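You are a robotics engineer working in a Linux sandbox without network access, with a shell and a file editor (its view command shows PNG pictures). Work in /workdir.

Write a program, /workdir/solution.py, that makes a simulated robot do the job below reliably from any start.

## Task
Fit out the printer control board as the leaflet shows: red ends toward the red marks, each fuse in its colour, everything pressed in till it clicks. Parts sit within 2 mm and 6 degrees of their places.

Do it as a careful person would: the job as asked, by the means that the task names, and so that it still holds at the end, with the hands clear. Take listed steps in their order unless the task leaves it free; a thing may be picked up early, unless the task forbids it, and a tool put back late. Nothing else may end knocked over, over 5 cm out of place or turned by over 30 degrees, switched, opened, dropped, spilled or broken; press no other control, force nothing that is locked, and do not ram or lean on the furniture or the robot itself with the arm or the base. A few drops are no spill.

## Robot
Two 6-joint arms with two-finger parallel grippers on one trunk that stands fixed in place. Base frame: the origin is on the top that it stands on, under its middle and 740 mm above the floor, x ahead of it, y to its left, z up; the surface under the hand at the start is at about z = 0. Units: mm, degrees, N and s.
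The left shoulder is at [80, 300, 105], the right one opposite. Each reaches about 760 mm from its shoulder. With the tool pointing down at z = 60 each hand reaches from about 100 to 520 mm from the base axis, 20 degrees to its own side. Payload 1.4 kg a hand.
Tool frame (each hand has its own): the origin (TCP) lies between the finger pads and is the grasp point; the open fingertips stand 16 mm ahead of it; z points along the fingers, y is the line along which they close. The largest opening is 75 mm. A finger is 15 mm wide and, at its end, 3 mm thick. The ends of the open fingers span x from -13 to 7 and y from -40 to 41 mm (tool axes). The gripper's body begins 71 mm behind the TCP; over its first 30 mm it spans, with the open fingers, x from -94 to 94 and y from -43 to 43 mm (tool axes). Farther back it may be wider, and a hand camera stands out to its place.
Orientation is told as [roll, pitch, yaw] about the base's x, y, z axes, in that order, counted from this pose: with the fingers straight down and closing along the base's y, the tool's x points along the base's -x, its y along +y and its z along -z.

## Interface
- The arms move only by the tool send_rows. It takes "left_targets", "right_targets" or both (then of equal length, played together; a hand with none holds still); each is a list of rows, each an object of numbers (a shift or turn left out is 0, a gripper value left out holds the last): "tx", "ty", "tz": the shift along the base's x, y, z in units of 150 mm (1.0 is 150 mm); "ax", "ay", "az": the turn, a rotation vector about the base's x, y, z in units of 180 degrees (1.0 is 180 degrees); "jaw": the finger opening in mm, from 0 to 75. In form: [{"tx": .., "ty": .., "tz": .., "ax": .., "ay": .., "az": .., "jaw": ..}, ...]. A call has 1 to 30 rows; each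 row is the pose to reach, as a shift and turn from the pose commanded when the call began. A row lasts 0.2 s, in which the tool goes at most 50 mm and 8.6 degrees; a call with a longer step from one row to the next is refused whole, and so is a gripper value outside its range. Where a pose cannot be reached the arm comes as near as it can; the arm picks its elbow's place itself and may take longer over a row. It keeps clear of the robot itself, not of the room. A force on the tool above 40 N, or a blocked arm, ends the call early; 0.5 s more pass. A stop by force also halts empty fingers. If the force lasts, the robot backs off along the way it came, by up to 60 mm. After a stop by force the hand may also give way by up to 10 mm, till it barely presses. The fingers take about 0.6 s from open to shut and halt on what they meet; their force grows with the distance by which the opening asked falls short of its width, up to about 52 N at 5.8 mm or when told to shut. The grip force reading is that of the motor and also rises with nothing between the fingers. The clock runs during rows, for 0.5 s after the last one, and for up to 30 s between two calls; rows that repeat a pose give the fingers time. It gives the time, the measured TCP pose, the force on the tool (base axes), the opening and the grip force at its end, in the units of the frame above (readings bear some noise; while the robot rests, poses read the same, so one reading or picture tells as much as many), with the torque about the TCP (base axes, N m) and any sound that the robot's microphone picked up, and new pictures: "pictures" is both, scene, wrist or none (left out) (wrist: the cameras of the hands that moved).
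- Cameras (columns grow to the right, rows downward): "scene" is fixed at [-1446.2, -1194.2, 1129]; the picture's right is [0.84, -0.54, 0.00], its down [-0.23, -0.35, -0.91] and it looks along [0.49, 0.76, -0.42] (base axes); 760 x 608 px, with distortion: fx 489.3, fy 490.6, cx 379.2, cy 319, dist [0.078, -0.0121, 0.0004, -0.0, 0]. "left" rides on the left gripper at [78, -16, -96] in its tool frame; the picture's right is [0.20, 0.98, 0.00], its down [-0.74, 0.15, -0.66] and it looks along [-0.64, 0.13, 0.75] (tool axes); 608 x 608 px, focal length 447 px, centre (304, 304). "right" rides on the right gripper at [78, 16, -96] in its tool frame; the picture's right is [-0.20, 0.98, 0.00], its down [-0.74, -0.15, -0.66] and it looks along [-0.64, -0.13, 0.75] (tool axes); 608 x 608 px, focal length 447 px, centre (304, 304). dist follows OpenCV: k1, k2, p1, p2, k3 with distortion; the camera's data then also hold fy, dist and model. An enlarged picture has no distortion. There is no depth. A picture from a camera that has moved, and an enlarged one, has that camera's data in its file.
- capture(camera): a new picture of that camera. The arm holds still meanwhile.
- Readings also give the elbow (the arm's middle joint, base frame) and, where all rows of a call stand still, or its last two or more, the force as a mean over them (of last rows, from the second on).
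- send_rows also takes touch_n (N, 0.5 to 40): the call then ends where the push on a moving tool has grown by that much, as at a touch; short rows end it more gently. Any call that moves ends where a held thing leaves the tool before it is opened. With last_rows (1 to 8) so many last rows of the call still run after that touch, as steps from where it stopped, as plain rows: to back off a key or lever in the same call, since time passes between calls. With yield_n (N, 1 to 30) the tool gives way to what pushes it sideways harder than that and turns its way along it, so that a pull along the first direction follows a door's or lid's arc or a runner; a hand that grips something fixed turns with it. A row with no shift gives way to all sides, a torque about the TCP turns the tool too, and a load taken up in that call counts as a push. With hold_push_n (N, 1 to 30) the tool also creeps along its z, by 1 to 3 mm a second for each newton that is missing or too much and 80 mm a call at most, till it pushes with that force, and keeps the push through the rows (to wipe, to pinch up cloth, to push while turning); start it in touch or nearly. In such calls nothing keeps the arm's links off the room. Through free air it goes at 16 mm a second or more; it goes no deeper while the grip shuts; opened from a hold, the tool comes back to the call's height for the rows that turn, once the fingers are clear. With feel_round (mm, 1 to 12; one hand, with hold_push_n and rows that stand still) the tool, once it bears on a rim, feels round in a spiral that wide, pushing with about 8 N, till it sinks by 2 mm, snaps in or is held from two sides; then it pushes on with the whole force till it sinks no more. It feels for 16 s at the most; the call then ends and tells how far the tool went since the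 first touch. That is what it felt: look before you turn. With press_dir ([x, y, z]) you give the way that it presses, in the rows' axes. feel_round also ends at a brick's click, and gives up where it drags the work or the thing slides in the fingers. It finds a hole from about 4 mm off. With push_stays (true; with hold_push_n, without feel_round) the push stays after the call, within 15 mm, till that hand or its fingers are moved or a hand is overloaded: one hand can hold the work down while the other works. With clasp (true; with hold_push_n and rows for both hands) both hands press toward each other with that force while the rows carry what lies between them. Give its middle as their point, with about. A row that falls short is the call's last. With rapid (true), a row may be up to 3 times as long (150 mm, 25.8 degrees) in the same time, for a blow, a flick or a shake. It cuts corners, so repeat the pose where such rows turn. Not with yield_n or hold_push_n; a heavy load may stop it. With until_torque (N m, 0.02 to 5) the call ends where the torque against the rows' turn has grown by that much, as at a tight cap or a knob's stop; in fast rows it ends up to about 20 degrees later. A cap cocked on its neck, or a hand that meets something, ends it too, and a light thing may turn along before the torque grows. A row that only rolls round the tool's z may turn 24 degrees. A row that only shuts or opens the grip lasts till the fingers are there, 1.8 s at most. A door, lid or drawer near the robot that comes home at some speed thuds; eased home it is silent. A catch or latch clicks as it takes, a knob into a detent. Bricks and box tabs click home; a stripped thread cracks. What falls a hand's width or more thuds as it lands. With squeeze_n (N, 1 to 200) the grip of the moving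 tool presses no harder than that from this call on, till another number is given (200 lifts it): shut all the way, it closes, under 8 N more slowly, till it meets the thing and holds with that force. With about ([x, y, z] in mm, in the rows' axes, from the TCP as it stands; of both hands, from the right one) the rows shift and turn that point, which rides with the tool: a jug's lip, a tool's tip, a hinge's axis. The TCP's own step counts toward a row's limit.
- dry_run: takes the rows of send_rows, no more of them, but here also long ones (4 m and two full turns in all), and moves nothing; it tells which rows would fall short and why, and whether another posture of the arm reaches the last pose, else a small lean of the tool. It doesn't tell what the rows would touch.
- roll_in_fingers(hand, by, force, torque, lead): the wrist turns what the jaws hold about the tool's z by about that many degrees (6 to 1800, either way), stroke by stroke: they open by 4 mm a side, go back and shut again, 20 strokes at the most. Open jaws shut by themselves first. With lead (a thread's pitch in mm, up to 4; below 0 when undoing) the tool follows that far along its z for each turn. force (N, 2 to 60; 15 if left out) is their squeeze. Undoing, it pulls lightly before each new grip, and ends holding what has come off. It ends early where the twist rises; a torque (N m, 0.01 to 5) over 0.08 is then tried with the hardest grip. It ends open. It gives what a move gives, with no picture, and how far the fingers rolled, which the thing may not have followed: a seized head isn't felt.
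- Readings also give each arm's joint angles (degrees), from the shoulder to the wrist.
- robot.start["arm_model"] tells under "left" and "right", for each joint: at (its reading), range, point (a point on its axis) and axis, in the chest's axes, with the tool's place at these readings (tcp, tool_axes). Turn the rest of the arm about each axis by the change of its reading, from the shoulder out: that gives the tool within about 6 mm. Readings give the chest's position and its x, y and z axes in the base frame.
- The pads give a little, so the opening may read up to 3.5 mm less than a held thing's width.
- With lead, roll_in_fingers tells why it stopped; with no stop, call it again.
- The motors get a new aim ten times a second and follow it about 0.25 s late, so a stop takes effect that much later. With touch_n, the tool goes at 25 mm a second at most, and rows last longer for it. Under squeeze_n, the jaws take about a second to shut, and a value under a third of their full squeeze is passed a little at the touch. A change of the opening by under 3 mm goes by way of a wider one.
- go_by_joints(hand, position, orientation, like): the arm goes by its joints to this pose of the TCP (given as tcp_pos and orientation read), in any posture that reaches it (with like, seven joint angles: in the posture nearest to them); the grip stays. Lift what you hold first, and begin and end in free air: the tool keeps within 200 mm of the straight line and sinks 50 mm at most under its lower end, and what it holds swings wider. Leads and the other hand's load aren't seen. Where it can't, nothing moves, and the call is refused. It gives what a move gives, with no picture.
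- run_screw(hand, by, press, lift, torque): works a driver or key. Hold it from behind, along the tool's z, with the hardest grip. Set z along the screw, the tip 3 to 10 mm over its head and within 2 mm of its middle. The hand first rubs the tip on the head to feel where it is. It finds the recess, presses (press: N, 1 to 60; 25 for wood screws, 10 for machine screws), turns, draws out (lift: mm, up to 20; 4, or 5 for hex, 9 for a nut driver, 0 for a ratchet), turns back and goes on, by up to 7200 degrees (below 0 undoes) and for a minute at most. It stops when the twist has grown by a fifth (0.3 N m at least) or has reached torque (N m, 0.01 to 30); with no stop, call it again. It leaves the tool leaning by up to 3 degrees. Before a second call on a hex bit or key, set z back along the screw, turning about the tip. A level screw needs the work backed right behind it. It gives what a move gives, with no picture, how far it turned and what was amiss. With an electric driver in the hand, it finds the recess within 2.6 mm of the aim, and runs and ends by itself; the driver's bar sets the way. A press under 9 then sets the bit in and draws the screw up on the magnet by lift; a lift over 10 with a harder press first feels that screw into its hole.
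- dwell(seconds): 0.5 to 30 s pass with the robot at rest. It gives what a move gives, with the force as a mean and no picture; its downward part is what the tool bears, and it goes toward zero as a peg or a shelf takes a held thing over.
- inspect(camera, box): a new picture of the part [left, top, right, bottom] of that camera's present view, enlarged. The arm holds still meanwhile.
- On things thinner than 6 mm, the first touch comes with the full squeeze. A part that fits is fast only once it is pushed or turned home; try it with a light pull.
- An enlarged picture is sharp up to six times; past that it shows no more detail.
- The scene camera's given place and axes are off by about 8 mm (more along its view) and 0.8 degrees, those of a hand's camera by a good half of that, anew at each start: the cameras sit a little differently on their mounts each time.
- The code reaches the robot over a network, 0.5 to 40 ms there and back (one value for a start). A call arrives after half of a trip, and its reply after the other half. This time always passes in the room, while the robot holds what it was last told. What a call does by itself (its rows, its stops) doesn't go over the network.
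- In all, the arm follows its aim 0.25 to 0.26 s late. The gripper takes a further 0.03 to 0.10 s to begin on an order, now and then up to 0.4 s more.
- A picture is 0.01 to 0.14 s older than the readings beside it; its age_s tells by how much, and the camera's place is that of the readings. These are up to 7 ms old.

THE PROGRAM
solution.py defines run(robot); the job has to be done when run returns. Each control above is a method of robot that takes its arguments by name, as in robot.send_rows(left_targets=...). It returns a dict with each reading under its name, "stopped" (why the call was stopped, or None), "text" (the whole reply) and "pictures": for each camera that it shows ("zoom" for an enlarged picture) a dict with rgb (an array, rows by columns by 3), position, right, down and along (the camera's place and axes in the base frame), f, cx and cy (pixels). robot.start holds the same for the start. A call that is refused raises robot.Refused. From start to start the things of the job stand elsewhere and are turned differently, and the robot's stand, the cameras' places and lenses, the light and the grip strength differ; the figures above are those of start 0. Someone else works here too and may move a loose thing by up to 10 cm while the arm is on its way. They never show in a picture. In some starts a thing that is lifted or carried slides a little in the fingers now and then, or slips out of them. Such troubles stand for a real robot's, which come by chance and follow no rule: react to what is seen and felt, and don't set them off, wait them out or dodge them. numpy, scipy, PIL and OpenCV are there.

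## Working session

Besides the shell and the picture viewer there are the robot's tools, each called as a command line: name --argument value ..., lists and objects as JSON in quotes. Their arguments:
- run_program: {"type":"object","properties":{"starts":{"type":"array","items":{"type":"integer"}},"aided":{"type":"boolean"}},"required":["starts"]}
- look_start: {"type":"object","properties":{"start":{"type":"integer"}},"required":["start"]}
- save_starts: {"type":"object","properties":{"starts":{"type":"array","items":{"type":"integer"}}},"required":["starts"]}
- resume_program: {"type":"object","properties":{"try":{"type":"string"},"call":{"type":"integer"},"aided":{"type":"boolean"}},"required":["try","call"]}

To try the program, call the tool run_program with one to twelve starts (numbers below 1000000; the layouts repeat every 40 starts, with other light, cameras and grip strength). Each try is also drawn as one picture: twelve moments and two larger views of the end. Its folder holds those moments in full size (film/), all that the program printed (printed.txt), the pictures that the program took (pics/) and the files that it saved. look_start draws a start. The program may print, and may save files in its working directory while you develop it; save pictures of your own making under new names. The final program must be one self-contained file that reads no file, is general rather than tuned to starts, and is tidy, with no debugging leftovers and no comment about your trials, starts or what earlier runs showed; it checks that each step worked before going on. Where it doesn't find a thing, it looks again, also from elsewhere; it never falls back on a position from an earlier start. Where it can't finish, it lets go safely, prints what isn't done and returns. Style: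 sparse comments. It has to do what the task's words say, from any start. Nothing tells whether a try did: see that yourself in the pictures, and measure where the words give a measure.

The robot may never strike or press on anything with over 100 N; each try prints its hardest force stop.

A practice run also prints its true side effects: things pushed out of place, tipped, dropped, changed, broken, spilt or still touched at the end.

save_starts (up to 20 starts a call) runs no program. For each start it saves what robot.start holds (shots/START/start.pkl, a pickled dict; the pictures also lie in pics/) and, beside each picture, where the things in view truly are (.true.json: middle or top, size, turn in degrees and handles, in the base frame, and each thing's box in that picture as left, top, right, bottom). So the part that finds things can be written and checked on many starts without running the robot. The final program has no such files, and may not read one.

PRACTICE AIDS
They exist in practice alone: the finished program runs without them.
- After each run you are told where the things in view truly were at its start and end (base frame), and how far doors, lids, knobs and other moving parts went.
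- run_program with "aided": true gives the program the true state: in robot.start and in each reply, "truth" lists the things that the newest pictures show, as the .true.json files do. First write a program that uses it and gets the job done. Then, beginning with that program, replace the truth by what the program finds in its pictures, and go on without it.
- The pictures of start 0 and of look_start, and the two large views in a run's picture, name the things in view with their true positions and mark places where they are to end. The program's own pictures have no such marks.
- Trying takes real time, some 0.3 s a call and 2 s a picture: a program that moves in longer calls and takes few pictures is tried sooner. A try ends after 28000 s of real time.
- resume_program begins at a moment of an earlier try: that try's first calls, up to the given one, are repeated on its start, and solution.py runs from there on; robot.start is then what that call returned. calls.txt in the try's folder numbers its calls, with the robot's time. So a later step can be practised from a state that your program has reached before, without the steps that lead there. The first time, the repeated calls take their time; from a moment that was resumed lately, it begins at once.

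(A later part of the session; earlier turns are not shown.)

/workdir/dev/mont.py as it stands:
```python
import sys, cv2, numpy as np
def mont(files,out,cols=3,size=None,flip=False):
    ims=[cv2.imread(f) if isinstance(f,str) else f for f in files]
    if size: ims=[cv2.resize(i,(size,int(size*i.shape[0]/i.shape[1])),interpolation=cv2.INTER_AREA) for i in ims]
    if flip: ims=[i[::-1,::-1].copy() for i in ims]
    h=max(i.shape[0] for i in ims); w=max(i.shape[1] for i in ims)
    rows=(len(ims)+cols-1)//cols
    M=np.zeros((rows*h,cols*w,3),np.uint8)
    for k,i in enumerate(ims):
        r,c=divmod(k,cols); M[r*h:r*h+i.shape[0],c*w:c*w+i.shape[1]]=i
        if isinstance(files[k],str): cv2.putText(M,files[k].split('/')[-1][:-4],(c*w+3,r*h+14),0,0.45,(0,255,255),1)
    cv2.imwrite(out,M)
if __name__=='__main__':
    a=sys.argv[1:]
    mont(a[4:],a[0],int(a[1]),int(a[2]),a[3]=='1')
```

```bash
cd /workdir; cat src/h_world.py; cat src/f_find.py
```

```text
# ---------------------------------------------------------------- what stands on the bench

TRAY_FLOOR = 6.0
TRUNK = [block((-55, -50, 0), (52, 50, 50)), block((-120, -36, 0), (36, 36, 700))] + [
    block((15, 300 * s - 45, 0), (105, 300 * s + 45, 150)) for s in SIDES]


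def rim(trays, point):
    """How far a point lies outside the lip of the nearest tray, and the way out."""
    options = []
    for T in trays:
        p = apply(inv(T), point)
        k = (np.abs(p) - TRAY.high)[:2].argmax()
        options.append((abs(p[k]) - TRAY.high[k], np.sign(p[k]) * T[:3, k]))
    return min(options, key=lambda option: option[0], default=(np.inf, X))


class Thing:
    """A loose part. Once seen from close by, it has a kind, a pose, and the trays as they showed beside it.

    Seen from another posture it seems to have drifted a little, and its surroundings with it."""

    def __init__(self, point, colours):
        self.point, self.colours, self.drift = point, set(colours), np.zeros(3)
        self.kind, self.sight, self.trays = None, None, []

    def seen(self, kind, sight):
        self.kind, self.sight, self.point = kind, sight, apply(sight.T, kind.shape.centre)

    def seen_again(self, sight):
        self.drift = self.drift + apply(sight.T, self.kind.shape.centre) - self.point
        self.seen(self.kind, sight)

    def solids(self):
        if self.kind:
            return blocks(self.kind.boxes if self.kind.large else self.kind.bounds, self.sight.T, 2.5)
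        x, y, _ = self.point
        reach, height = (100, 55) if TEAL in self.colours else (15, 30)
        return [block((x - reach, y - reach, 0), (x + reach, y + reach, height))]


class World:
    def __init__(self):
        self.board, self.leaflet, self.trays, self.things = None, None, [], []
        self.seated, self.shape = [], BOARD

    def free_seats(self, kind):
        taken = [T[:3, 3] for other, T in self.seated if other is kind]
        return [seat for seat in kind.seats if all(np.linalg.norm(seat[:3, 3] - p) > 1 for p in taken)]

    def set_seated(self, seated):
        """Note which parts sit on the board; they become part of its shape."""
        self.seated = seated
        self.shape = Shape(board_boxes() + [(*apply(T, b[:3]), *b[3:]) for kind, T in seated for b in kind.boxes], 1.5)

    def floor(self, point):
        if (np.abs(apply(inv(self.board), point)[:2]) < [105, 55]).all():
            return PCB + 4
        return TRAY_FLOOR * (rim(self.trays, point)[0] < 0)

    def stand(self):
        """The leaflet on its stand."""
        wedge = block((-5, -218, 0), (300, 218, 275))
        wedge[5] = [-np.sin(LEAN), 0, np.cos(LEAN), -6]
        return wedge @ inv(self.leaflet)

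    def solids(self, without=None):
        """Everything in the way. Beyond the things of the job the bench is taken to be cluttered."""
        places = [T[:3, 3] + s * 145 * Y for T in self.trays for s in SIDES] + [t.point for t in self.things if t.kind]
        ys = [p[1] for p in places] + [-300, 300]
        solids = [block((-999, -1500, -99), (1500, 1500, 0)), self.stand(),
                  block((self.leaflet[0, 3] + 190, -1500, 0), (1500, 1500, 999)),
                  block((-999, max(ys) + 95, 0), (999, 1500, 60)), block((-999, -1500, 0), (999, min(ys) - 95, 80))]
        solids += TRUNK + blocks([box(NONE, (76, 204, 4), 0, 60, 300 * s) for s in SIDES])
        for T in without and without.trays or self.trays:
            rims = [box(PINK, (4, 290, 13), 0, s * 108) for s in SIDES]
            rims += [box(PINK, (220, 4, 13), 0, y=s * 143) for s in SIDES]
            nests = [box(PINK, (24, w, 11), 0, -50, 100 - 50 * k) for k, w in enumerate((8, 8, 14, 14, 26))]
            if T[1, 3] > self.board[1, 3]:
                nests = [box(PINK, (24, 24, 11), 0, 45 - 90 * (k % 2), 90 - 45 * k) for k in range(5)]
            solids += blocks([box(PINK, (220, 290, TRAY_FLOOR), 0)], T) + blocks(rims + nests, T, 1.5)
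        solids += blocks([box(NONE, (215, 115, PCB - 1), 0)], self.board, 2.5)
        solids += blocks([b for b in board_boxes() if b[5] > 0.5], self.board)
        for kind, T in self.seated:
            solids += blocks(kind.boxes if kind.large else kind.bounds, self.board @ T)
        return solids + [solid for thing in self.things if thing is not without for solid in thing.solids()]

    def around(self, thing):
        """Everything else, placed as it seems from where a thing was last seen."""
        return self.solids(thing) @ pose(p=-thing.drift)

    def known(self):
        """The large shapes with their poses."""
        return [(self.shape, self.board)] + [(t.kind.shape, t.sight.T) for t in self.things if t.kind and t.kind.large]

    def obstacle(self, kind):
        """The kind of a large loose part, if that may stand over the parts of another kind or crowd them."""
        points = np.reshape([t.point for t in self.things if t.kind is kind], (-1, 3))
        for thing in self.things:
            if thing.kind and thing.kind.large and (distances(points, thing.solids()).min(0) < 40).all():
                return thing.kind
        return None

    def sift(self, thing):
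        """Drop a thing that wasn't recognised or is known already, or the less likely of two in one place."""
        dropped = [] if thing.kind else [thing]
        for other in [t for t in self.things if thing.kind and t.kind and t is not thing]:
            apart, weaker = np.linalg.norm(other.point - thing.point), min(other, thing, key=lambda t: t.sight.found)
            if other.kind is thing.kind and apart < max(12, 0.6 * thing.kind.shape.radius):
                dropped.append(thing)
            elif apart < 18 and weaker.sight.found < 0.72:
                dropped.append(weaker)
        self.things = [t for t in self.things if t not in dropped]

    def note(self, pics):
        """Add the coloured patches in pictures that are no known thing."""
        groups = []
        for pic in pics:
            patches = list(loose_patches(pic, self.known()))
            patches += [(point, {TEAL}) for _, area, point in blobs(pic, coloured(pic, TEAL), 30)
                        if area > 700 and self.floor(point) < PCB]
            for point, colours in patches:
                ray = point + np.linspace(0, 0.6, 12)[:, None] * (pic.T[:3, 3] - point)
                if point[0] < 40 or distances(ray, [self.stand()]).min() < 2:
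                    continue
                near = [g for g in groups if (TEAL in g[0][1]) == (TEAL in colours)
                        and np.linalg.norm(g[0][0] - point) < (200 if TEAL in colours else 24)]
                if near:
                    near[0].append((point, colours))
                else:
                    groups.append([(point, colours)])
            pic.trim()
        for group in groups:
            thing = Thing(np.mean([p for p, _ in group], 0), set.union(*(c for _, c in group)))
            large = TEAL in thing.colours
            gaps = [np.linalg.norm((t.point - thing.point)[:2]) for t in self.things if (TEAL in t.colours) == large]
            if min(gaps, default=np.inf) >= (100 if large else 20):
                self.things.append(thing)


# ---------------------------------------------------------------- finding things in pictures

BOARD = Shape(board_boxes(), 1.5)
TRAY = Shape([box(PINK, (220, 290, 3), 10)], 3)
FACES = [-Z, X, -X, Y, -Y, Z]
SLANTS = [unit(np.array(d, float)) for d in itertools.product((-1, 0, 1), repeat=3) if np.abs(d).sum() > 1]


def doubt(T, shift, turn, axes=np.eye(3)):
    """Covariance, in a thing's own axes, of shifts and turns along other axes."""
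    R = np.kron(np.eye(2), axes.T @ T[:3, :3])
    return R.T @ np.diag(np.r_[shift * np.ones(3), turn * np.ones(3)] ** 2) @ R


def white_balance(pics):
    """The gains that make the commonest colour, the mat's, grey."""
    rgb = np.vstack([pic.rgb[:400:6, ::6].reshape(-1, 3) for pic in pics]).astype(np.float32)
    logs = np.log(rgb[(rgb.min(1) > 70) & (rgb.max(1) < 245)])
    logs -= logs.mean(1, keepdims=True)
    cast = np.zeros(3, np.float32)
    for width in (0.25, 0.15, 0.1, 0.06):
        cast = np.median(logs[np.linalg.norm(logs - cast, axis=1) < width], 0)
    return np.exp(-cast)


def blobs(pic, mask, height):
    """The connected patches of a mask: pixels, area in square mm, and place at a height."""
    count, labels, stats, middles = cv2.connectedComponentsWithStats(mask.astype(np.uint8))
    for k in range(1, count):
        if stats[k, cv2.CC_STAT_AREA] >= 12:
            point = pic.point(middles[k], height)
            depth = apply(pic.back, point)[2]
            if depth < 750:
                yield labels == k, stats[k, cv2.CC_STAT_AREA] * (depth / pic.f) ** 2, point


def coloured(pic, *colours):
    return (pic.maps[list(colours)].max(0) > 128) & (pic.hidden == 0)


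def refined(shape, pic, T, reaches, shift, turn):
    return fit(shape, T, [pic], reaches, T, doubt(T, shift, turn))


def best_fits(shape, pic, patch, poses, count, reaches, shift, *turns):
    """Score poses by colour, refine the best few that differ, and give them with their merits."""
    chosen, results = [], []
    for _, _, T in sorted(map(patch.slide, poses), key=lambda t: -t[0]):
        if len(chosen) < count and all(gap(T, other)[1] > 35 for other in chosen):
            chosen.append(T)
            sight = clearest(refined(shape, pic, T, reaches, shift, turn) for turn in turns)
            score, share, _ = patch.slide(sight.T)
            results.append((max(score, 0) * sight.found, share, sight))
    return results


def spot_board(pics, slack=1.0, shape=BOARD):
    """The board in the picture that shows it best, or None."""
    def placings(point):
        return [pose(rot(yaw * Z), point * [1, 1, 0]) for yaw in range(0, 360, 8)]

    best = None
    for pic in pics:
        for _, area, point in blobs(pic, coloured(pic, GREEN), PCB):
            if area > 3000:
                for reach in (70, 35):
                    T = max(map(Patch(pic, shape, point, reach).slide, placings(point)), key=lambda t: t[0])[2]
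                    point = pic.point(pic.pixel(apply(T, PCB * Z)), PCB)
                how = (9, 6, 4, 3, 2, 1.5, 1.2), (30, 30, 3 * slack), (slack, slack, 10)
                merit, share, sight = max(best_fits(shape, pic, Patch(pic, shape, point, 20), placings(point), 2, *how),
                                          key=lambda result: (result[0], result[2].found))
                if sight.found < 0.85:  # the sockets repeat, so the fit may be off by one
                    others = [refined(shape, pic, sight.T @ pose(p=33 * s * X), *how) for s in SIDES]
                    sight = clearest([sight] + others)
                if sight.found > (0.66 if share > 0.3 else 0.8) and (best is None or merit > best[0]):
                    best = merit, sight.T
        pic.trim()


def level(T, z=0.0):
    return pose(rot(heading(T) * Z), [T[0, 3], T[1, 3], z])


def calibrate(arms, views, board):
    """Set the joint offsets and camera turns with which all views show one level board.

    A view is a picture, the board's pose in its camera, and that pose's covariance. Gives the
    board's pose and how far (mm) each view is left from it."""
    size = np.tile([1.2, 0.8, 0.8, 2.0, 1.5, 2.2, 0.35, 0.35, 0.35], 2)
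    floor = np.diag(np.square([0.5, 0.5, 0.5, 0.12, 0.12, 0.12]))
    weights = [np.linalg.cholesky(np.linalg.inv(spread + floor)).T for _, _, spread in views]

    def misses(x):
        for arm, errors in zip(arms, x[:18].reshape(2, 9)):
            arm.adjust(errors.copy())
        T = pose(rot(x[20] * Z), [x[18], x[19], 0])
        return T, [offset(T, pic.T @ seen, BOARD.centre) for pic, seen, _ in views]

    def misfit(x):
        return np.concatenate([x[:18] / size] + [w @ m for w, m in zip(weights, misses(x)[1])])

    x = np.r_[arms[0].errors, arms[1].errors, board[:2, 3], heading(board)]
    x = least_squares(misfit, least_squares(misfit, x, loss="soft_l1").x, loss="cauchy", f_scale=3).x
    T, left = misses(x)
    return T, np.linalg.norm(np.array(left)[:, :3], axis=1)


def spot_leaflet(pics):
    """The pose of the middle of the leaflet's foot, from the lowest row of its green figures."""
    figures = [(153, 72, 32), (51, 72, 18), (-50, 86, 14), (-155, 74, 18)]
    marks = [(u + 32 * i, v + half * j, 1) for u, v, half in figures for i in (-1, 0, 1) for j in (-1, 0, 1)]
    marks += [(u + 32 * i, v + (half + 22) * j, -1) for u, v, half in figures for i in (-1, 0, 1) for j in (-1, 1)]
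    marks += [(u, v, -1) for u in (212, 101, 0, -103, -212) for v in (55, 90)]
    u, v, sign = np.array(marks, float).T
    points = np.c_[v * np.cos(LEAN), u, v * np.sin(LEAN)]
    inks = []
    for pic in pics:
        r, g, _ = cv2.split(cv2.blur(pic.rgb, (7, 7)) * pic.arm.balance)
        ink = (ramp((g - r) / (g + r + 10), 0.02, 0.07) - 0.2) * (pic.hidden == 0)
        inks.append(cv2.copyMakeBorder(ink[1:-1, 1:-1], 1, 1, 1, 1, cv2.BORDER_CONSTANT, value=0))
    best = np.array([480.0, 0, 0])
    for span, step in (((120, 360, 12), (10, 15, 4)), ((12, 18, 4), (3, 3, 1))):
        grid = best + np.array(list(itertools.product(*(np.arange(-a, a + 1, b) for a, b in zip(span, step)))))
        placed = points @ spin(2, -grid[:, 2]) + (grid * [1, 1, 0])[:, None]
        best = grid[sum(sample(ink, pic.pixel(placed).clip(-9, 999)) @ sign for pic, ink in zip(pics, inks)).argmax()]
    return pose(rot(best[2] * Z), best * [1, 1, 0])


def spot_trays(pics):
    """The poses of the pink trays, their long sides along y."""
    x, y = np.meshgrid(np.arange(0, 700, 2.0), np.arange(-800, 800, 2.0))
    ground, votes = np.dstack([x, y, 0 * x + 12]), 0 * x
    for pic in pics:
        uv = pic.pixel(ground).clip(-9, 999)
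        votes += (sample(pic.maps[PINK], uv) - 100.0) * pic.sees(uv)
        pic.trim()
    mask = cv2.morphologyEx((votes > 0).astype(np.uint8), cv2.MORPH_OPEN, np.ones((5, 5)))
    mask = cv2.morphologyEx(mask, cv2.MORPH_CLOSE, np.ones((35, 35)))
    trays = []
    for outline in cv2.findContours(mask, cv2.RETR_EXTERNAL, cv2.CHAIN_APPROX_SIMPLE)[0]:
        if cv2.contourArea(outline) > 6000:
            (u, v), _, yaw = cv2.minAreaRect(outline)
            trays.append(pose(rot(((yaw + 45) % 90 - 45) * Z), [2 * u, 2 * v - 800, 0]))
    return trays


def tray_in(pic, T):
    """A tray's pose, made to agree with as much of its lip as a picture shows."""
    spread = doubt(T, (15, 15, 0.1), (0.05, 0.05, 2))
    sight = clearest(fit(TRAY, T @ pose(p=(d, d, 0)), [pic], (20, 12, 6, 3, 2, 1.5), T, spread) for d in (0, 15, -15))
    log("tray", offset(T, sight.T, TRAY.centre), sight.found, show=(pic, TRAY, sight.T)) if sight.found else 0  #dbg
    return level(sight.T) if sight.found > 0.35 else T


def resting(shape, down, yaw, floor, point):
    """The pose in which a shape lies on a floor with one of its directions down, its middle over a point."""
    R = rot(yaw * Z) @ turn_onto(down, -Z)
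    middle = R @ shape.centre
    return pose(R, [point[0] - middle[0], point[1] - middle[1], floor - (shape.corners @ R[2]).min()])


def recognise(kinds, pic, point, floor, slack):
    """Which of the kinds lies near a point, and how; or None."""
    results, uv = [], pic.pixel(point)
    for downs, step in ((FACES, 15), (SLANTS, 20)):
        for kind in kinds:
            shape, poses = kind.shape, []
            for down in (d for d in downs if not kind.symmetric or d[0] + 0.1 * d[1] >= 0):
                height = apply(resting(shape, down, 0, floor, point), shape.centre)[2]
                poses += [resting(shape, down, yaw, floor, pic.point(uv, height)) for yaw in range(0, 360, step)]
            patch = Patch(pic, shape, point, slack)
            fits = best_fits(shape, pic, patch, poses, 4, kind.reaches, (9, 9, 2.5), 15, (1, 1, 15))
            results += [(*result, kind) for result in fits]
        _, share, sight, kind = max(results, key=lambda r: r[0] * (1 + 0.08 * r[2].T[2, 2]))
        if sight.found > 0.7 and share > 0.55:
            break
    if kind.large:  # its two fans look alike
        results = []
        for T in (sight.T @ pose(p=80 * s * X) for s in (-1, 0, 1)):
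            patch = Patch(pic, kind.shape, apply(T, kind.shape.centre), 10)
            merit, *rest = best_fits(kind.shape, pic, patch, [T], 1, kind.reaches, (9, 9, 2.5), 5)[0]
            results.append((merit / patch.scale ** 2, *rest))
        _, share, sight = max(results, key=lambda r: r[0])
    if sight.found < 0.45 or share < 0.35:
        return None
    height, ray = apply(sight.T, kind.shape.corners)[..., 2].min() - floor, sight.T[:3, 3] - pic.T[:3, 3]
    if height < 4.5:  # distance is what one picture tells least well
        sight = sight._replace(T=shifted(sight.T, -ray * height / ray[2]))
    return kind, sight


def follow(pic, kind, sight, slack, solids):
    """A new sight of a part within some mm of an earlier one, and how well its colours agree.

    The solids round it, which may hide some of it, are taken to have moved with it."""
    spread, results = sight.spread + doubt(sight.T, slack / 5, slack / 8), []
    for _ in range(2):
        patch = Patch(pic, kind.shape, apply(sight.T, kind.shape.centre), slack)
        new = clearest(fit(kind.shape, T, [pic], kind.reaches, sight.T, spread)
                       for T in (patch.slide(sight.T)[2], sight.T))
        results.append((new, patch.slide(new.T)[1]))
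        if new.found > 0.8:
            break
        pic.screen(kind.shape, new.T, solids @ sight.T @ inv(new.T))
    new, share = max(results, key=lambda result: result[0].found)
    log("follow", kind.name, offset(sight.T, new.T, kind.shape.centre), new.found, share, results[0][0].found, show=(pic, kind.shape, new.T))  #dbg
    return new, share


def loose_patches(pic, known):
    """Places of small coloured patches that known shapes don't account for, with the kinds' colours in them."""
    expected = np.zeros_like(pic.hidden)
    for shape, T in known:
        expected = np.maximum(expected, pic.drawing(shape, T))
    margin = pic.f / 70
    masks = {c: coloured(pic, c) & (grow(expected == c, margin) == 0) for c in (RED, BLUE)}
    masks[GREEN] = coloured(pic, GREEN) & (grow(expected > 0, 2.5 * margin) == 0)
    whole = 1 - grow(1 - grow(np.any(list(masks.values()), 0), margin / 2), margin / 2)
    for pixels, area, point in blobs(pic, whole, 12):
        if 25 < area < 900:
            yield point, {c for c, mask in masks.items() if (mask & pixels).sum() > 0.1 * pixels.sum()}


def nearest_patch(pic, point, colours, known):
    """The place of the patch of some colours that lies nearest to a point in a picture; or None."""
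    if TEAL in colours:
        masks = [mask for mask, area, p in blobs(pic, coloured(pic, TEAL), 30)
                 if area > 400 and np.linalg.norm(p - point) < 200]
        if not masks:
            return None
        return np.percentile(pic.point(np.argwhere(np.any(masks, 0))[:, ::-1], 30), (1, 99), axis=0).mean(0)
    places = [pic.point(pic.pixel(p), point[2]) for p, seen in loose_patches(pic, known) if seen & colours]
    return min(places, key=lambda p: np.linalg.norm(p - point), default=None)
```

```bash
cd /workdir/runs/050_start434/pics; python /workdir/dev/mont.py /tmp/m.png 5 300 1 378_zoom.png 380_zoom.png 382_zoom.png 385_zoom.png 389_zoom.png 394_zoom.png 395_zoom.png 397_zoom.png 404_zoom.png 406_zoom.png 407_left.png 409_left.png 410_zoom.png 417_left.png 418_zoom.png 427_left.png 428_zoom.png 441_left.png 445_right.png 447_right.png 450_zoom.png 452_zoom.png 454_zoom.png 458_zoom.png 461_zoom.png; sed -n 395,445p ../calls.txt | tr '\n' ';'
```

```text
395 606.6 s send_rows;396 608.1 s send_rows;397 609.6 s send_rows;398 610.9 s send_rows;399 611.7 s send_rows;400 613.0 s send_rows;401 617.7 s send_rows;402 617.8 s capture;403 620.2 s send_rows;404 626.5 s send_rows;405 626.5 s capture;406 627.3 s send_rows;407 627.4 s capture;408 633.8 s send_rows;409 636.4 s send_rows;410 636.4 s inspect;411 638.2 s send_rows;412 638.2 s inspect;413 645.8 s send_rows;414 645.8 s inspect;415 654.8 s send_rows;416 658.8 s send_rows;417 658.8 s inspect;418 663.7 s send_rows;419 666.2 s send_rows;420 666.3 s inspect;421 666.4 s inspect;422 669.1 s send_rows;423 669.2 s capture;424 671.6 s send_rows;425 678.0 s send_rows;426 678.0 s capture;427 678.8 s send_rows;428 678.8 s capture;429 685.3 s send_rows;430 689.0 s send_rows;431 689.0 s inspect;432 690.9 s send_rows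;433 690.9 s inspect;434 698.5 s send_rows;435 698.5 s inspect;436 707.8 s send_rows;437 711.8 s send_rows;438 711.8 s inspect;439 715.8 s send_rows;440 718.7 s send_rows;441 718.8 s capture;442 719.7 s send_rows;443 719.8 s capture;444 721.1 s send_rows;445 721.1 s capture;
```

View /tmp/m.png

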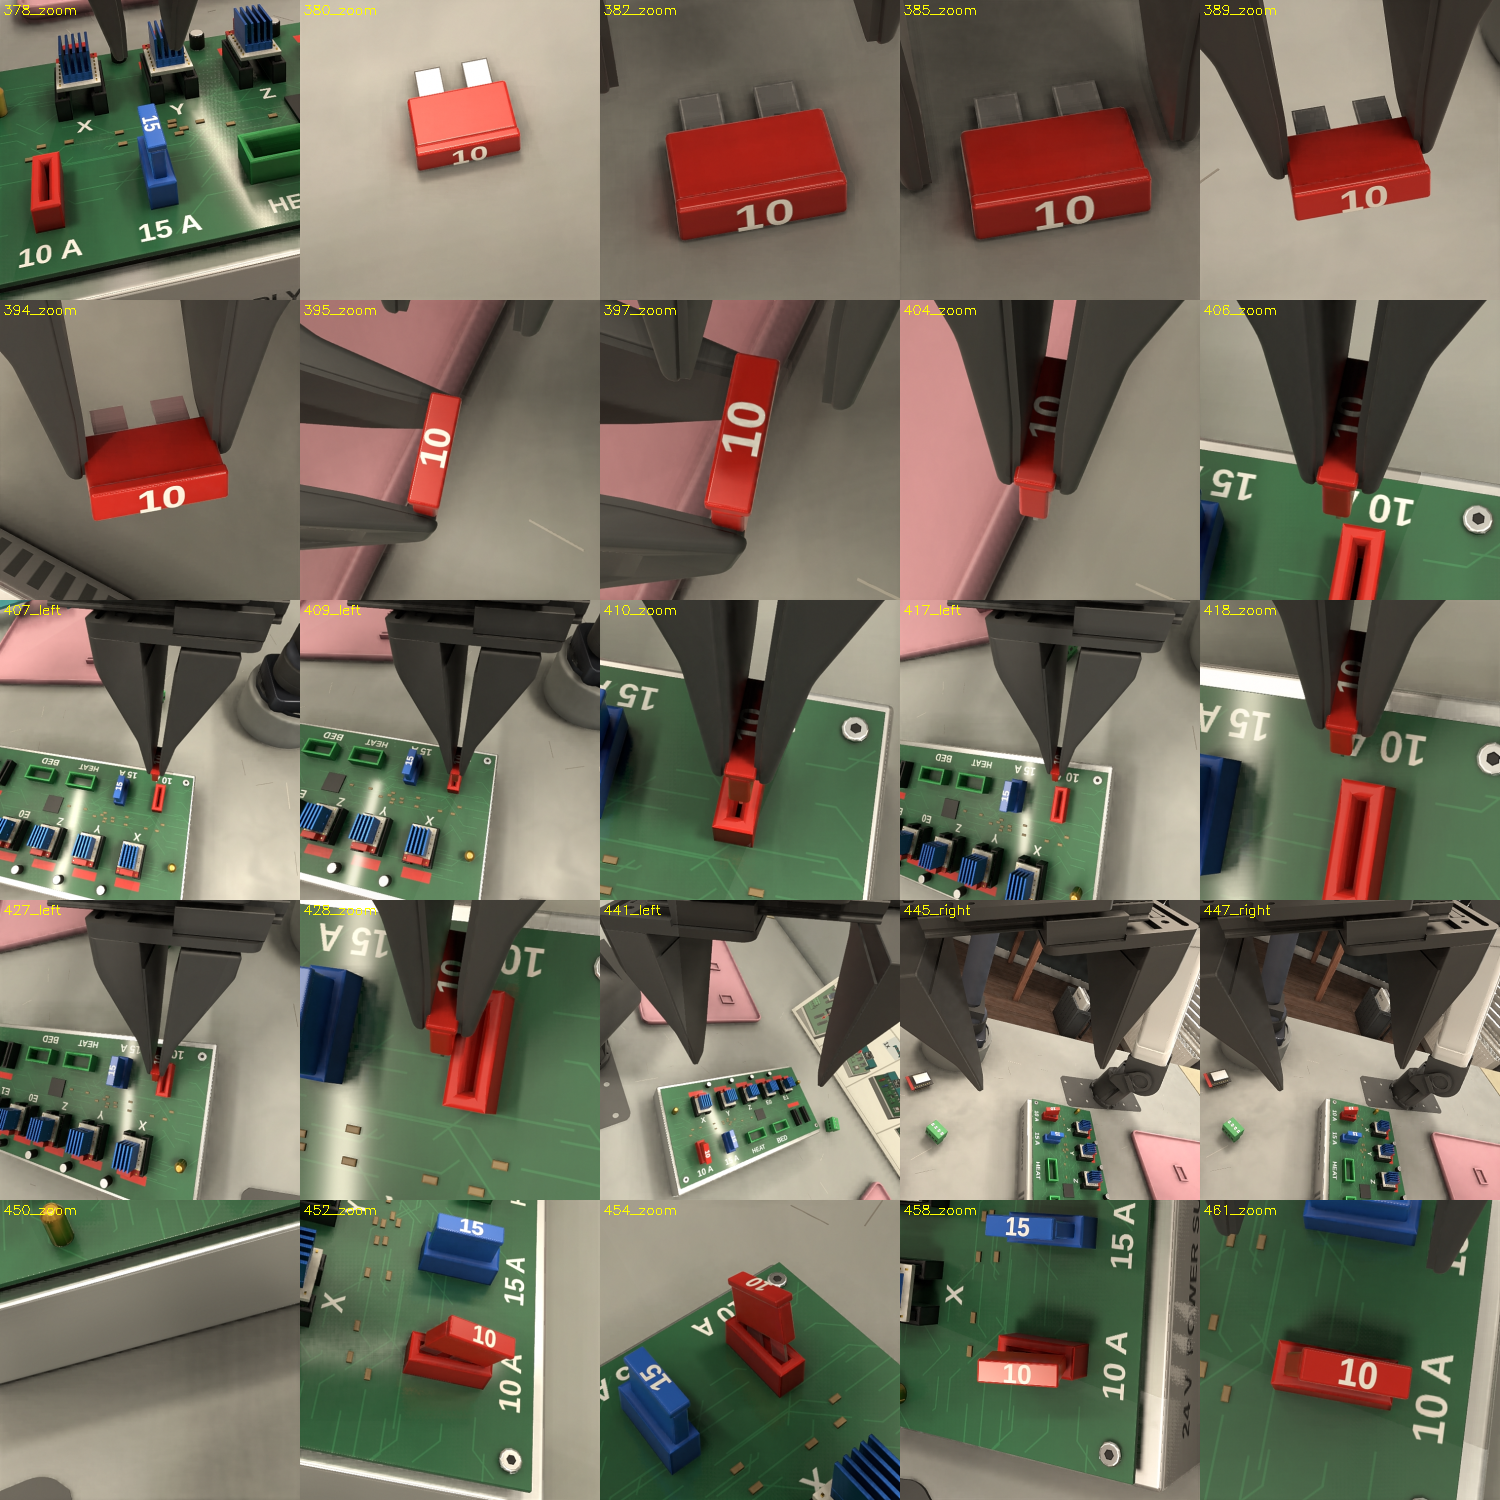

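```bash
cd /workdir/runs/050_start434/pics; python /workdir/dev/mont.py /tmp/m.png 5 300 1 461_zoom.png 462_zoom.png 464_left.png 467_right.png 469_right.png 472_zoom.png 475_zoom.png 477_zoom.png 480_zoom.png 529_right.png 532_zoom.png 534_zoom.png 536_zoom.png 538_zoom.png 539_zoom.png 541_zoom.png 543_zoom.png 546_zoom.png 548_right.png 573_zoom.png 575_zoom.png 626_zoom.png 628_zoom.png 635_zoom.png 638_zoom.png; python /workdir/dev/mont.py /tmp/m2.png 3 500 1 406_zoom.png 410_zoom.png 418_zoom.png 428_zoom.png 452_zoom.png 454_zoom.png; sed -n 360,402p ../calls.txt | tr '\n' ';'; cat 410_zoom.json; cat /workdir/src/e_arm.py
```

```text
360 529.1 s inspect;361 529.9 s send_rows;362 531.1 s send_rows;363 532.0 s send_rows;364 533.0 s send_rows;365 534.7 s send_rows;366 537.7 s send_rows;367 537.7 s inspect;368 540.8 s send_rows;369 540.8 s inspect;370 540.9 s capture;371 543.0 s send_rows;372 543.0 s capture;373 543.1 s inspect;374 545.0 s send_rows;375 545.8 s send_rows;376 547.3 s send_rows;377 564.0 s send_rows;378 564.8 s send_rows;379 564.8 s capture;380 564.8 s inspect;381 566.5 s send_rows;382 567.4 s send_rows;383 568.1 s send_rows;384 568.8 s send_rows;385 570.6 s send_rows;386 587.5 s send_rows;387 588.2 s send_rows;388 588.3 s capture;389 588.3 s inspect;390 589.8 s send_rows;391 590.6 s send_rows;392 591.3 s send_rows;393 592.1 s send_rows;394 593.4 s send_rows;395 606.6 s send_rows;396 608.1 s send_rows;397 609.6 s send_rows;398 610.9 s send_rows;399 611.7 s send_rows;400 613.0 s send_rows;401 617.7 s send_rows;402 617.8 s capture;{"position": [141.4, 193.4, 198.8], "right": [0.9941, 0.1071, 0.0158], "down": [0.0897, -0.8962, 0.4346], "along": [0.0607, -0.4306, -0.9006], "f": 1581.2, "cx": 360.6, "cy": 424.2, "age_s": 0.118}

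class Picture:
    """A hand camera's picture. Its pose follows the arm's calibration."""

    def __init__(self, data, arm):
        self.rgb, self.size = np.ascontiguousarray(data["rgb"]), len(data["rgb"])
        self.f, self.c = float(data["f"]), np.array([data["cx"], data["cy"]], float) - 0.5
        self.arm, self.angles, self.opening = arm, arm.angles, arm.opening

    @property
    def T(self):
        return self.arm.placed(tuple(self.angles))[0]

    @property
    def back(self):
        return self.arm.placed(tuple(self.angles))[1]

    @cached_property
    def smooth(self):
        return cv2.GaussianBlur(self.rgb * self.arm.balance, (0, 0), 0.7)

    @cached_property
    def maps(self):
        return colour_maps(self.smooth)

    @cached_property
    def hidden(self):
        """The pixels that the hand itself covers."""
        mask = np.zeros((self.size, self.size), np.uint8)
        for outline in finger_outlines(self, inv(self.arm.mount), self.opening):
            cv2.fillConvexPoly(mask, outline.clip(-1e5, 1e5).round().astype(np.int32), 1)
        mask[max(0, int(self.c[1] + 0.32 * self.f)):] = 1
        return grow(mask, 1 + self.f / 400)

    def trim(self):
        """Free what can be computed again."""
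        for name in ("smooth", "maps", "hidden"):
            self.__dict__.pop(name, None)

    def project(self, points):
        return self.f * points[..., :2] / np.maximum(points[..., 2:], 1.0) + self.c

    def pixel(self, points):
        return self.project(apply(self.back, points))

    def ray(self, uv):
        uv = np.asarray(uv, float)
        return unit(np.concatenate([(uv - self.c) / self.f, np.ones(uv.shape[:-1] + (1,))], -1))

    def point(self, uv, z):
        """Where the rays through pixels come down to a height."""
        d = self.ray(uv) @ self.T[:3, :3].T
        return self.T[:3, 3] + d * (z - self.T[2, 3]) / np.minimum(d[..., 2:], -0.05)

    def sees(self, uv, border=3):
        ok = ((uv > border) & (uv < self.size - 1 - border)).all(-1)
        at = uv[ok].round().astype(int)
        ok[ok] = self.hidden[at[:, 1], at[:, 0]] == 0
        return ok

    def drawing(self, shape, T):
        return shape.draw(self.back @ T, self.project, self.size)

    def hide(self, shape, T):
        self.hidden |= grow(self.drawing(shape, T) > 0, 1 + self.f / 400)

    def screen(self, shape, T, solids):
        """Hide those parts of a posed shape that solids stand in front of."""
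        points = apply(T, shape.edges(self.back @ T, self)[0])
        rays = points[:, None] + unit(self.T[:3, 3] - points)[:, None] * np.arange(2, 90, 2)[:, None]
        mask = np.zeros_like(self.hidden)
        for behind in distances(rays, solids).reshape(len(solids), *rays.shape[:2]).min(2) < 0:
            if behind.any():
                cv2.fillConvexPoly(mask, cv2.convexHull(self.pixel(points[behind]).round().astype(np.int32)), 1)
        self.hidden |= grow(mask, 1 + self.f / 400)


def grow(mask, radius):
    return cv2.dilate(mask.astype(np.uint8), np.ones((2 * int(radius) + 1,) * 2))


class Arm:
    """One arm with its camera. Poses are true ones: the readings with the joints' offsets added."""

    def __init__(self, robot, name):
        self.robot, self.name, self.side = robot, name, 1 if name == "left" else -1
        self.base = np.array([60.0, 300.0 * self.side, 0.0])
        self.lag, self.balance = np.zeros(6), np.ones(3, np.float32)
        self.held, self.clicked, self.barred = None, False, []
        self.middles = [0.0]  # where the camera has seen held parts centred, across the fingers
        self.read(robot.start)
        camera = robot.start["pictures"][name]
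        axes = frame(camera["right"], camera["down"], camera["along"])
        self.seat = inv(self.reading) @ pose(axes, camera["position"])
        self.adjust(np.zeros(9))

    def adjust(self, errors):
        """Take on six joint offsets and the camera's turn on its seat."""
        self.errors, self.offsets, self.mount = errors, errors[:6], self.seat @ pose(rot(errors[6:]))

        @lru_cache(64)
        def placed(angles):
            T = links(self.side, angles + self.offsets)[0] @ self.mount
            return T, inv(T)

        self.placed = placed

    def read(self, reply):
        R = Rotation.from_euler("xyz", reply[self.name + "_orientation"], degrees=True).as_matrix() @ DOWN
        self.reading = pose(R, reply[self.name + "_tcp_pos"])
        self.angles = joints(self.side, self.reading)
        self.force = np.array(reply[self.name + "_ft_force"], float)  #dbg
        self.opening = float(reply[self.name + "_grip_width"])
        self.stopped = reply.get("stopped")  #dbg
        for sound in re.findall("snap|click|pop", " ".join(re.findall("heard:.*", reply.get("text", "")))):
            self.clicked = sound != "pop"

    @property
    def T(self):
        return self.tool(self.angles)

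    def tool(self, q):
        return links(self.side, q + self.offsets)[0]

    def solve(self, T):
        """Joint readings for tool poses, and their margins."""
        q = joints(self.side, T) - self.offsets
        return q, self.margin(q)

    def margin(self, q):
        """How many degrees joint readings stay inside their ranges and away from postures that were refused."""
        return np.min([np.minimum(q - LOW, HIGH - q).min(-1), q[..., 2] - 27, outreach(q) / 2 - 18]
                      + [np.abs(q - other).max(-1) - 10 for other in self.barred], 0)

    def play(self, path, jaw=None, **options):
        """Send readings to reach, one a row. Tells whether they all ran."""
        origin = self.reading
        for first in range(0, len(path), 30):
            rows = []
            for T in path[first:first + 30]:
                values = np.r_[(T[:3, 3] - origin[:3, 3]) / 150, rotvec(T[:3, :3] @ origin[:3, :3].T) / 180]
                rows.append(dict(zip(("tx", "ty", "tz", "ax", "ay", "az"), values.tolist())))
                if jaw is not None:
                    rows[-1]["jaw"] = float(np.clip(jaw, 0, 75))
            try:
                reply = self.robot.send_rows(**{self.name + "_targets": rows}, **options)
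            except self.robot.Refused:
                log("SETBACK REFUSED", rows[:2])  #dbg
                return False
            self.read(reply)
            if refused := re.search(r"row (\d+): the arm would meet the robot", reply["text"]):
                self.barred.append(joints(self.side, path[first + int(refused[1]) - 1]))
            if reply["stopped"] or "out of reach" in reply["text"]:
                self.lag = np.zeros(6)
                return False
            origin = T
        self.lag = np.clip(self.lag + joints(self.side, origin) - self.angles, -PLAY, PLAY)
        return True

    def line(self, goal, step=25.0, **options):
        """Move the tool straight to a pose, allowing for the joints' friction."""
        q = self.solve(goal)[0]
        q = q + ramp(np.abs(q - self.angles), 0.03, 0.15) * (np.sign(q - self.angles) * PLAY - self.lag)
        goal = links(self.side, q.clip(LOW + 0.3, HIGH - 0.3))[0]
        far, turn = gap(self.reading, goal)
        n = int(max(far / step, turn / 6)) + 1
        return self.play([blend(self.reading, goal, (k + 1) / n) for k in range(n)], **options)

    def lower(self, goal, beyond, short):
        """Go down to a pose, or up to some mm beyond it. Tells whether it ended less than some mm short."""
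        for attempt in range(4):  # friction may pass for a touch
            height = self.T[2, 3]
            if self.line(raised(goal, -beyond), step=5, touch_n=10) or self.T[2, 3] - goal[2, 3] < 2:
                return True
            if attempt and height - self.T[2, 3] < 1.5:
                break
        return self.T[2, 3] - goal[2, 3] < short

    def settle(self, goal, tolerance, way=Z):
        """Close in on a pose till the fingertips are within a tolerance of it, or thrice that along a way."""
        for _ in range(4):
            miss = apply(self.T, 16 * Z) - apply(goal, 16 * Z)
            if np.linalg.norm(miss - 0.67 * way * (miss @ way)) < tolerance and gap(self.T, goal)[1] < 0.4 + tolerance:
                break
            if not self.line(goal):
                return False
        return True

    def swing(self, stops, **options):
        """Move through rows of joint readings."""
        path, q, s = [], self.angles, np.linspace(0, 1, 41)
        for goal in stops:
            fine = links(self.side, q + s[:, None] * (goal - q))[0]
            rows = np.cumsum([0] + [max(far / 40, turn / 7.5, 1e-6) for far, turn in map(gap, fine, fine[1:])])
            marks = np.interp(np.linspace(0, rows[-1], int(rows[-1]) + 2)[1:], rows, s)
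            path += list(links(self.side, q + marks[:, None] * (goal - q))[0])
            q = goal
        return self.play(path, **options)

    def press(self, force, **options):
        return self.play([self.reading] * 5, hold_push_n=force, press_dir=[0, 0, -1], **options)

    def jaws(self, opening):
        return self.play([self.reading], jaw=opening)

    def look(self):
        return Picture(self.robot.capture(camera=self.name)["pictures"][self.name], self)

    def zoom(self, point, radius):
        """An enlarged picture of what lies within a radius of a point."""
        p = apply(inv(self.T @ self.mount), point)
        half = int(np.clip(447 * radius / max(p[2], 1), 51, 304))
        u, v = np.clip(304 + 447 * p[:2] / max(p[2], 1), half, 608 - half).astype(int).tolist()
        reply = self.robot.inspect(camera=self.name, box=[u - half, v - half, u + half, v + half])
        return Picture(reply["pictures"]["zoom"], self)
```

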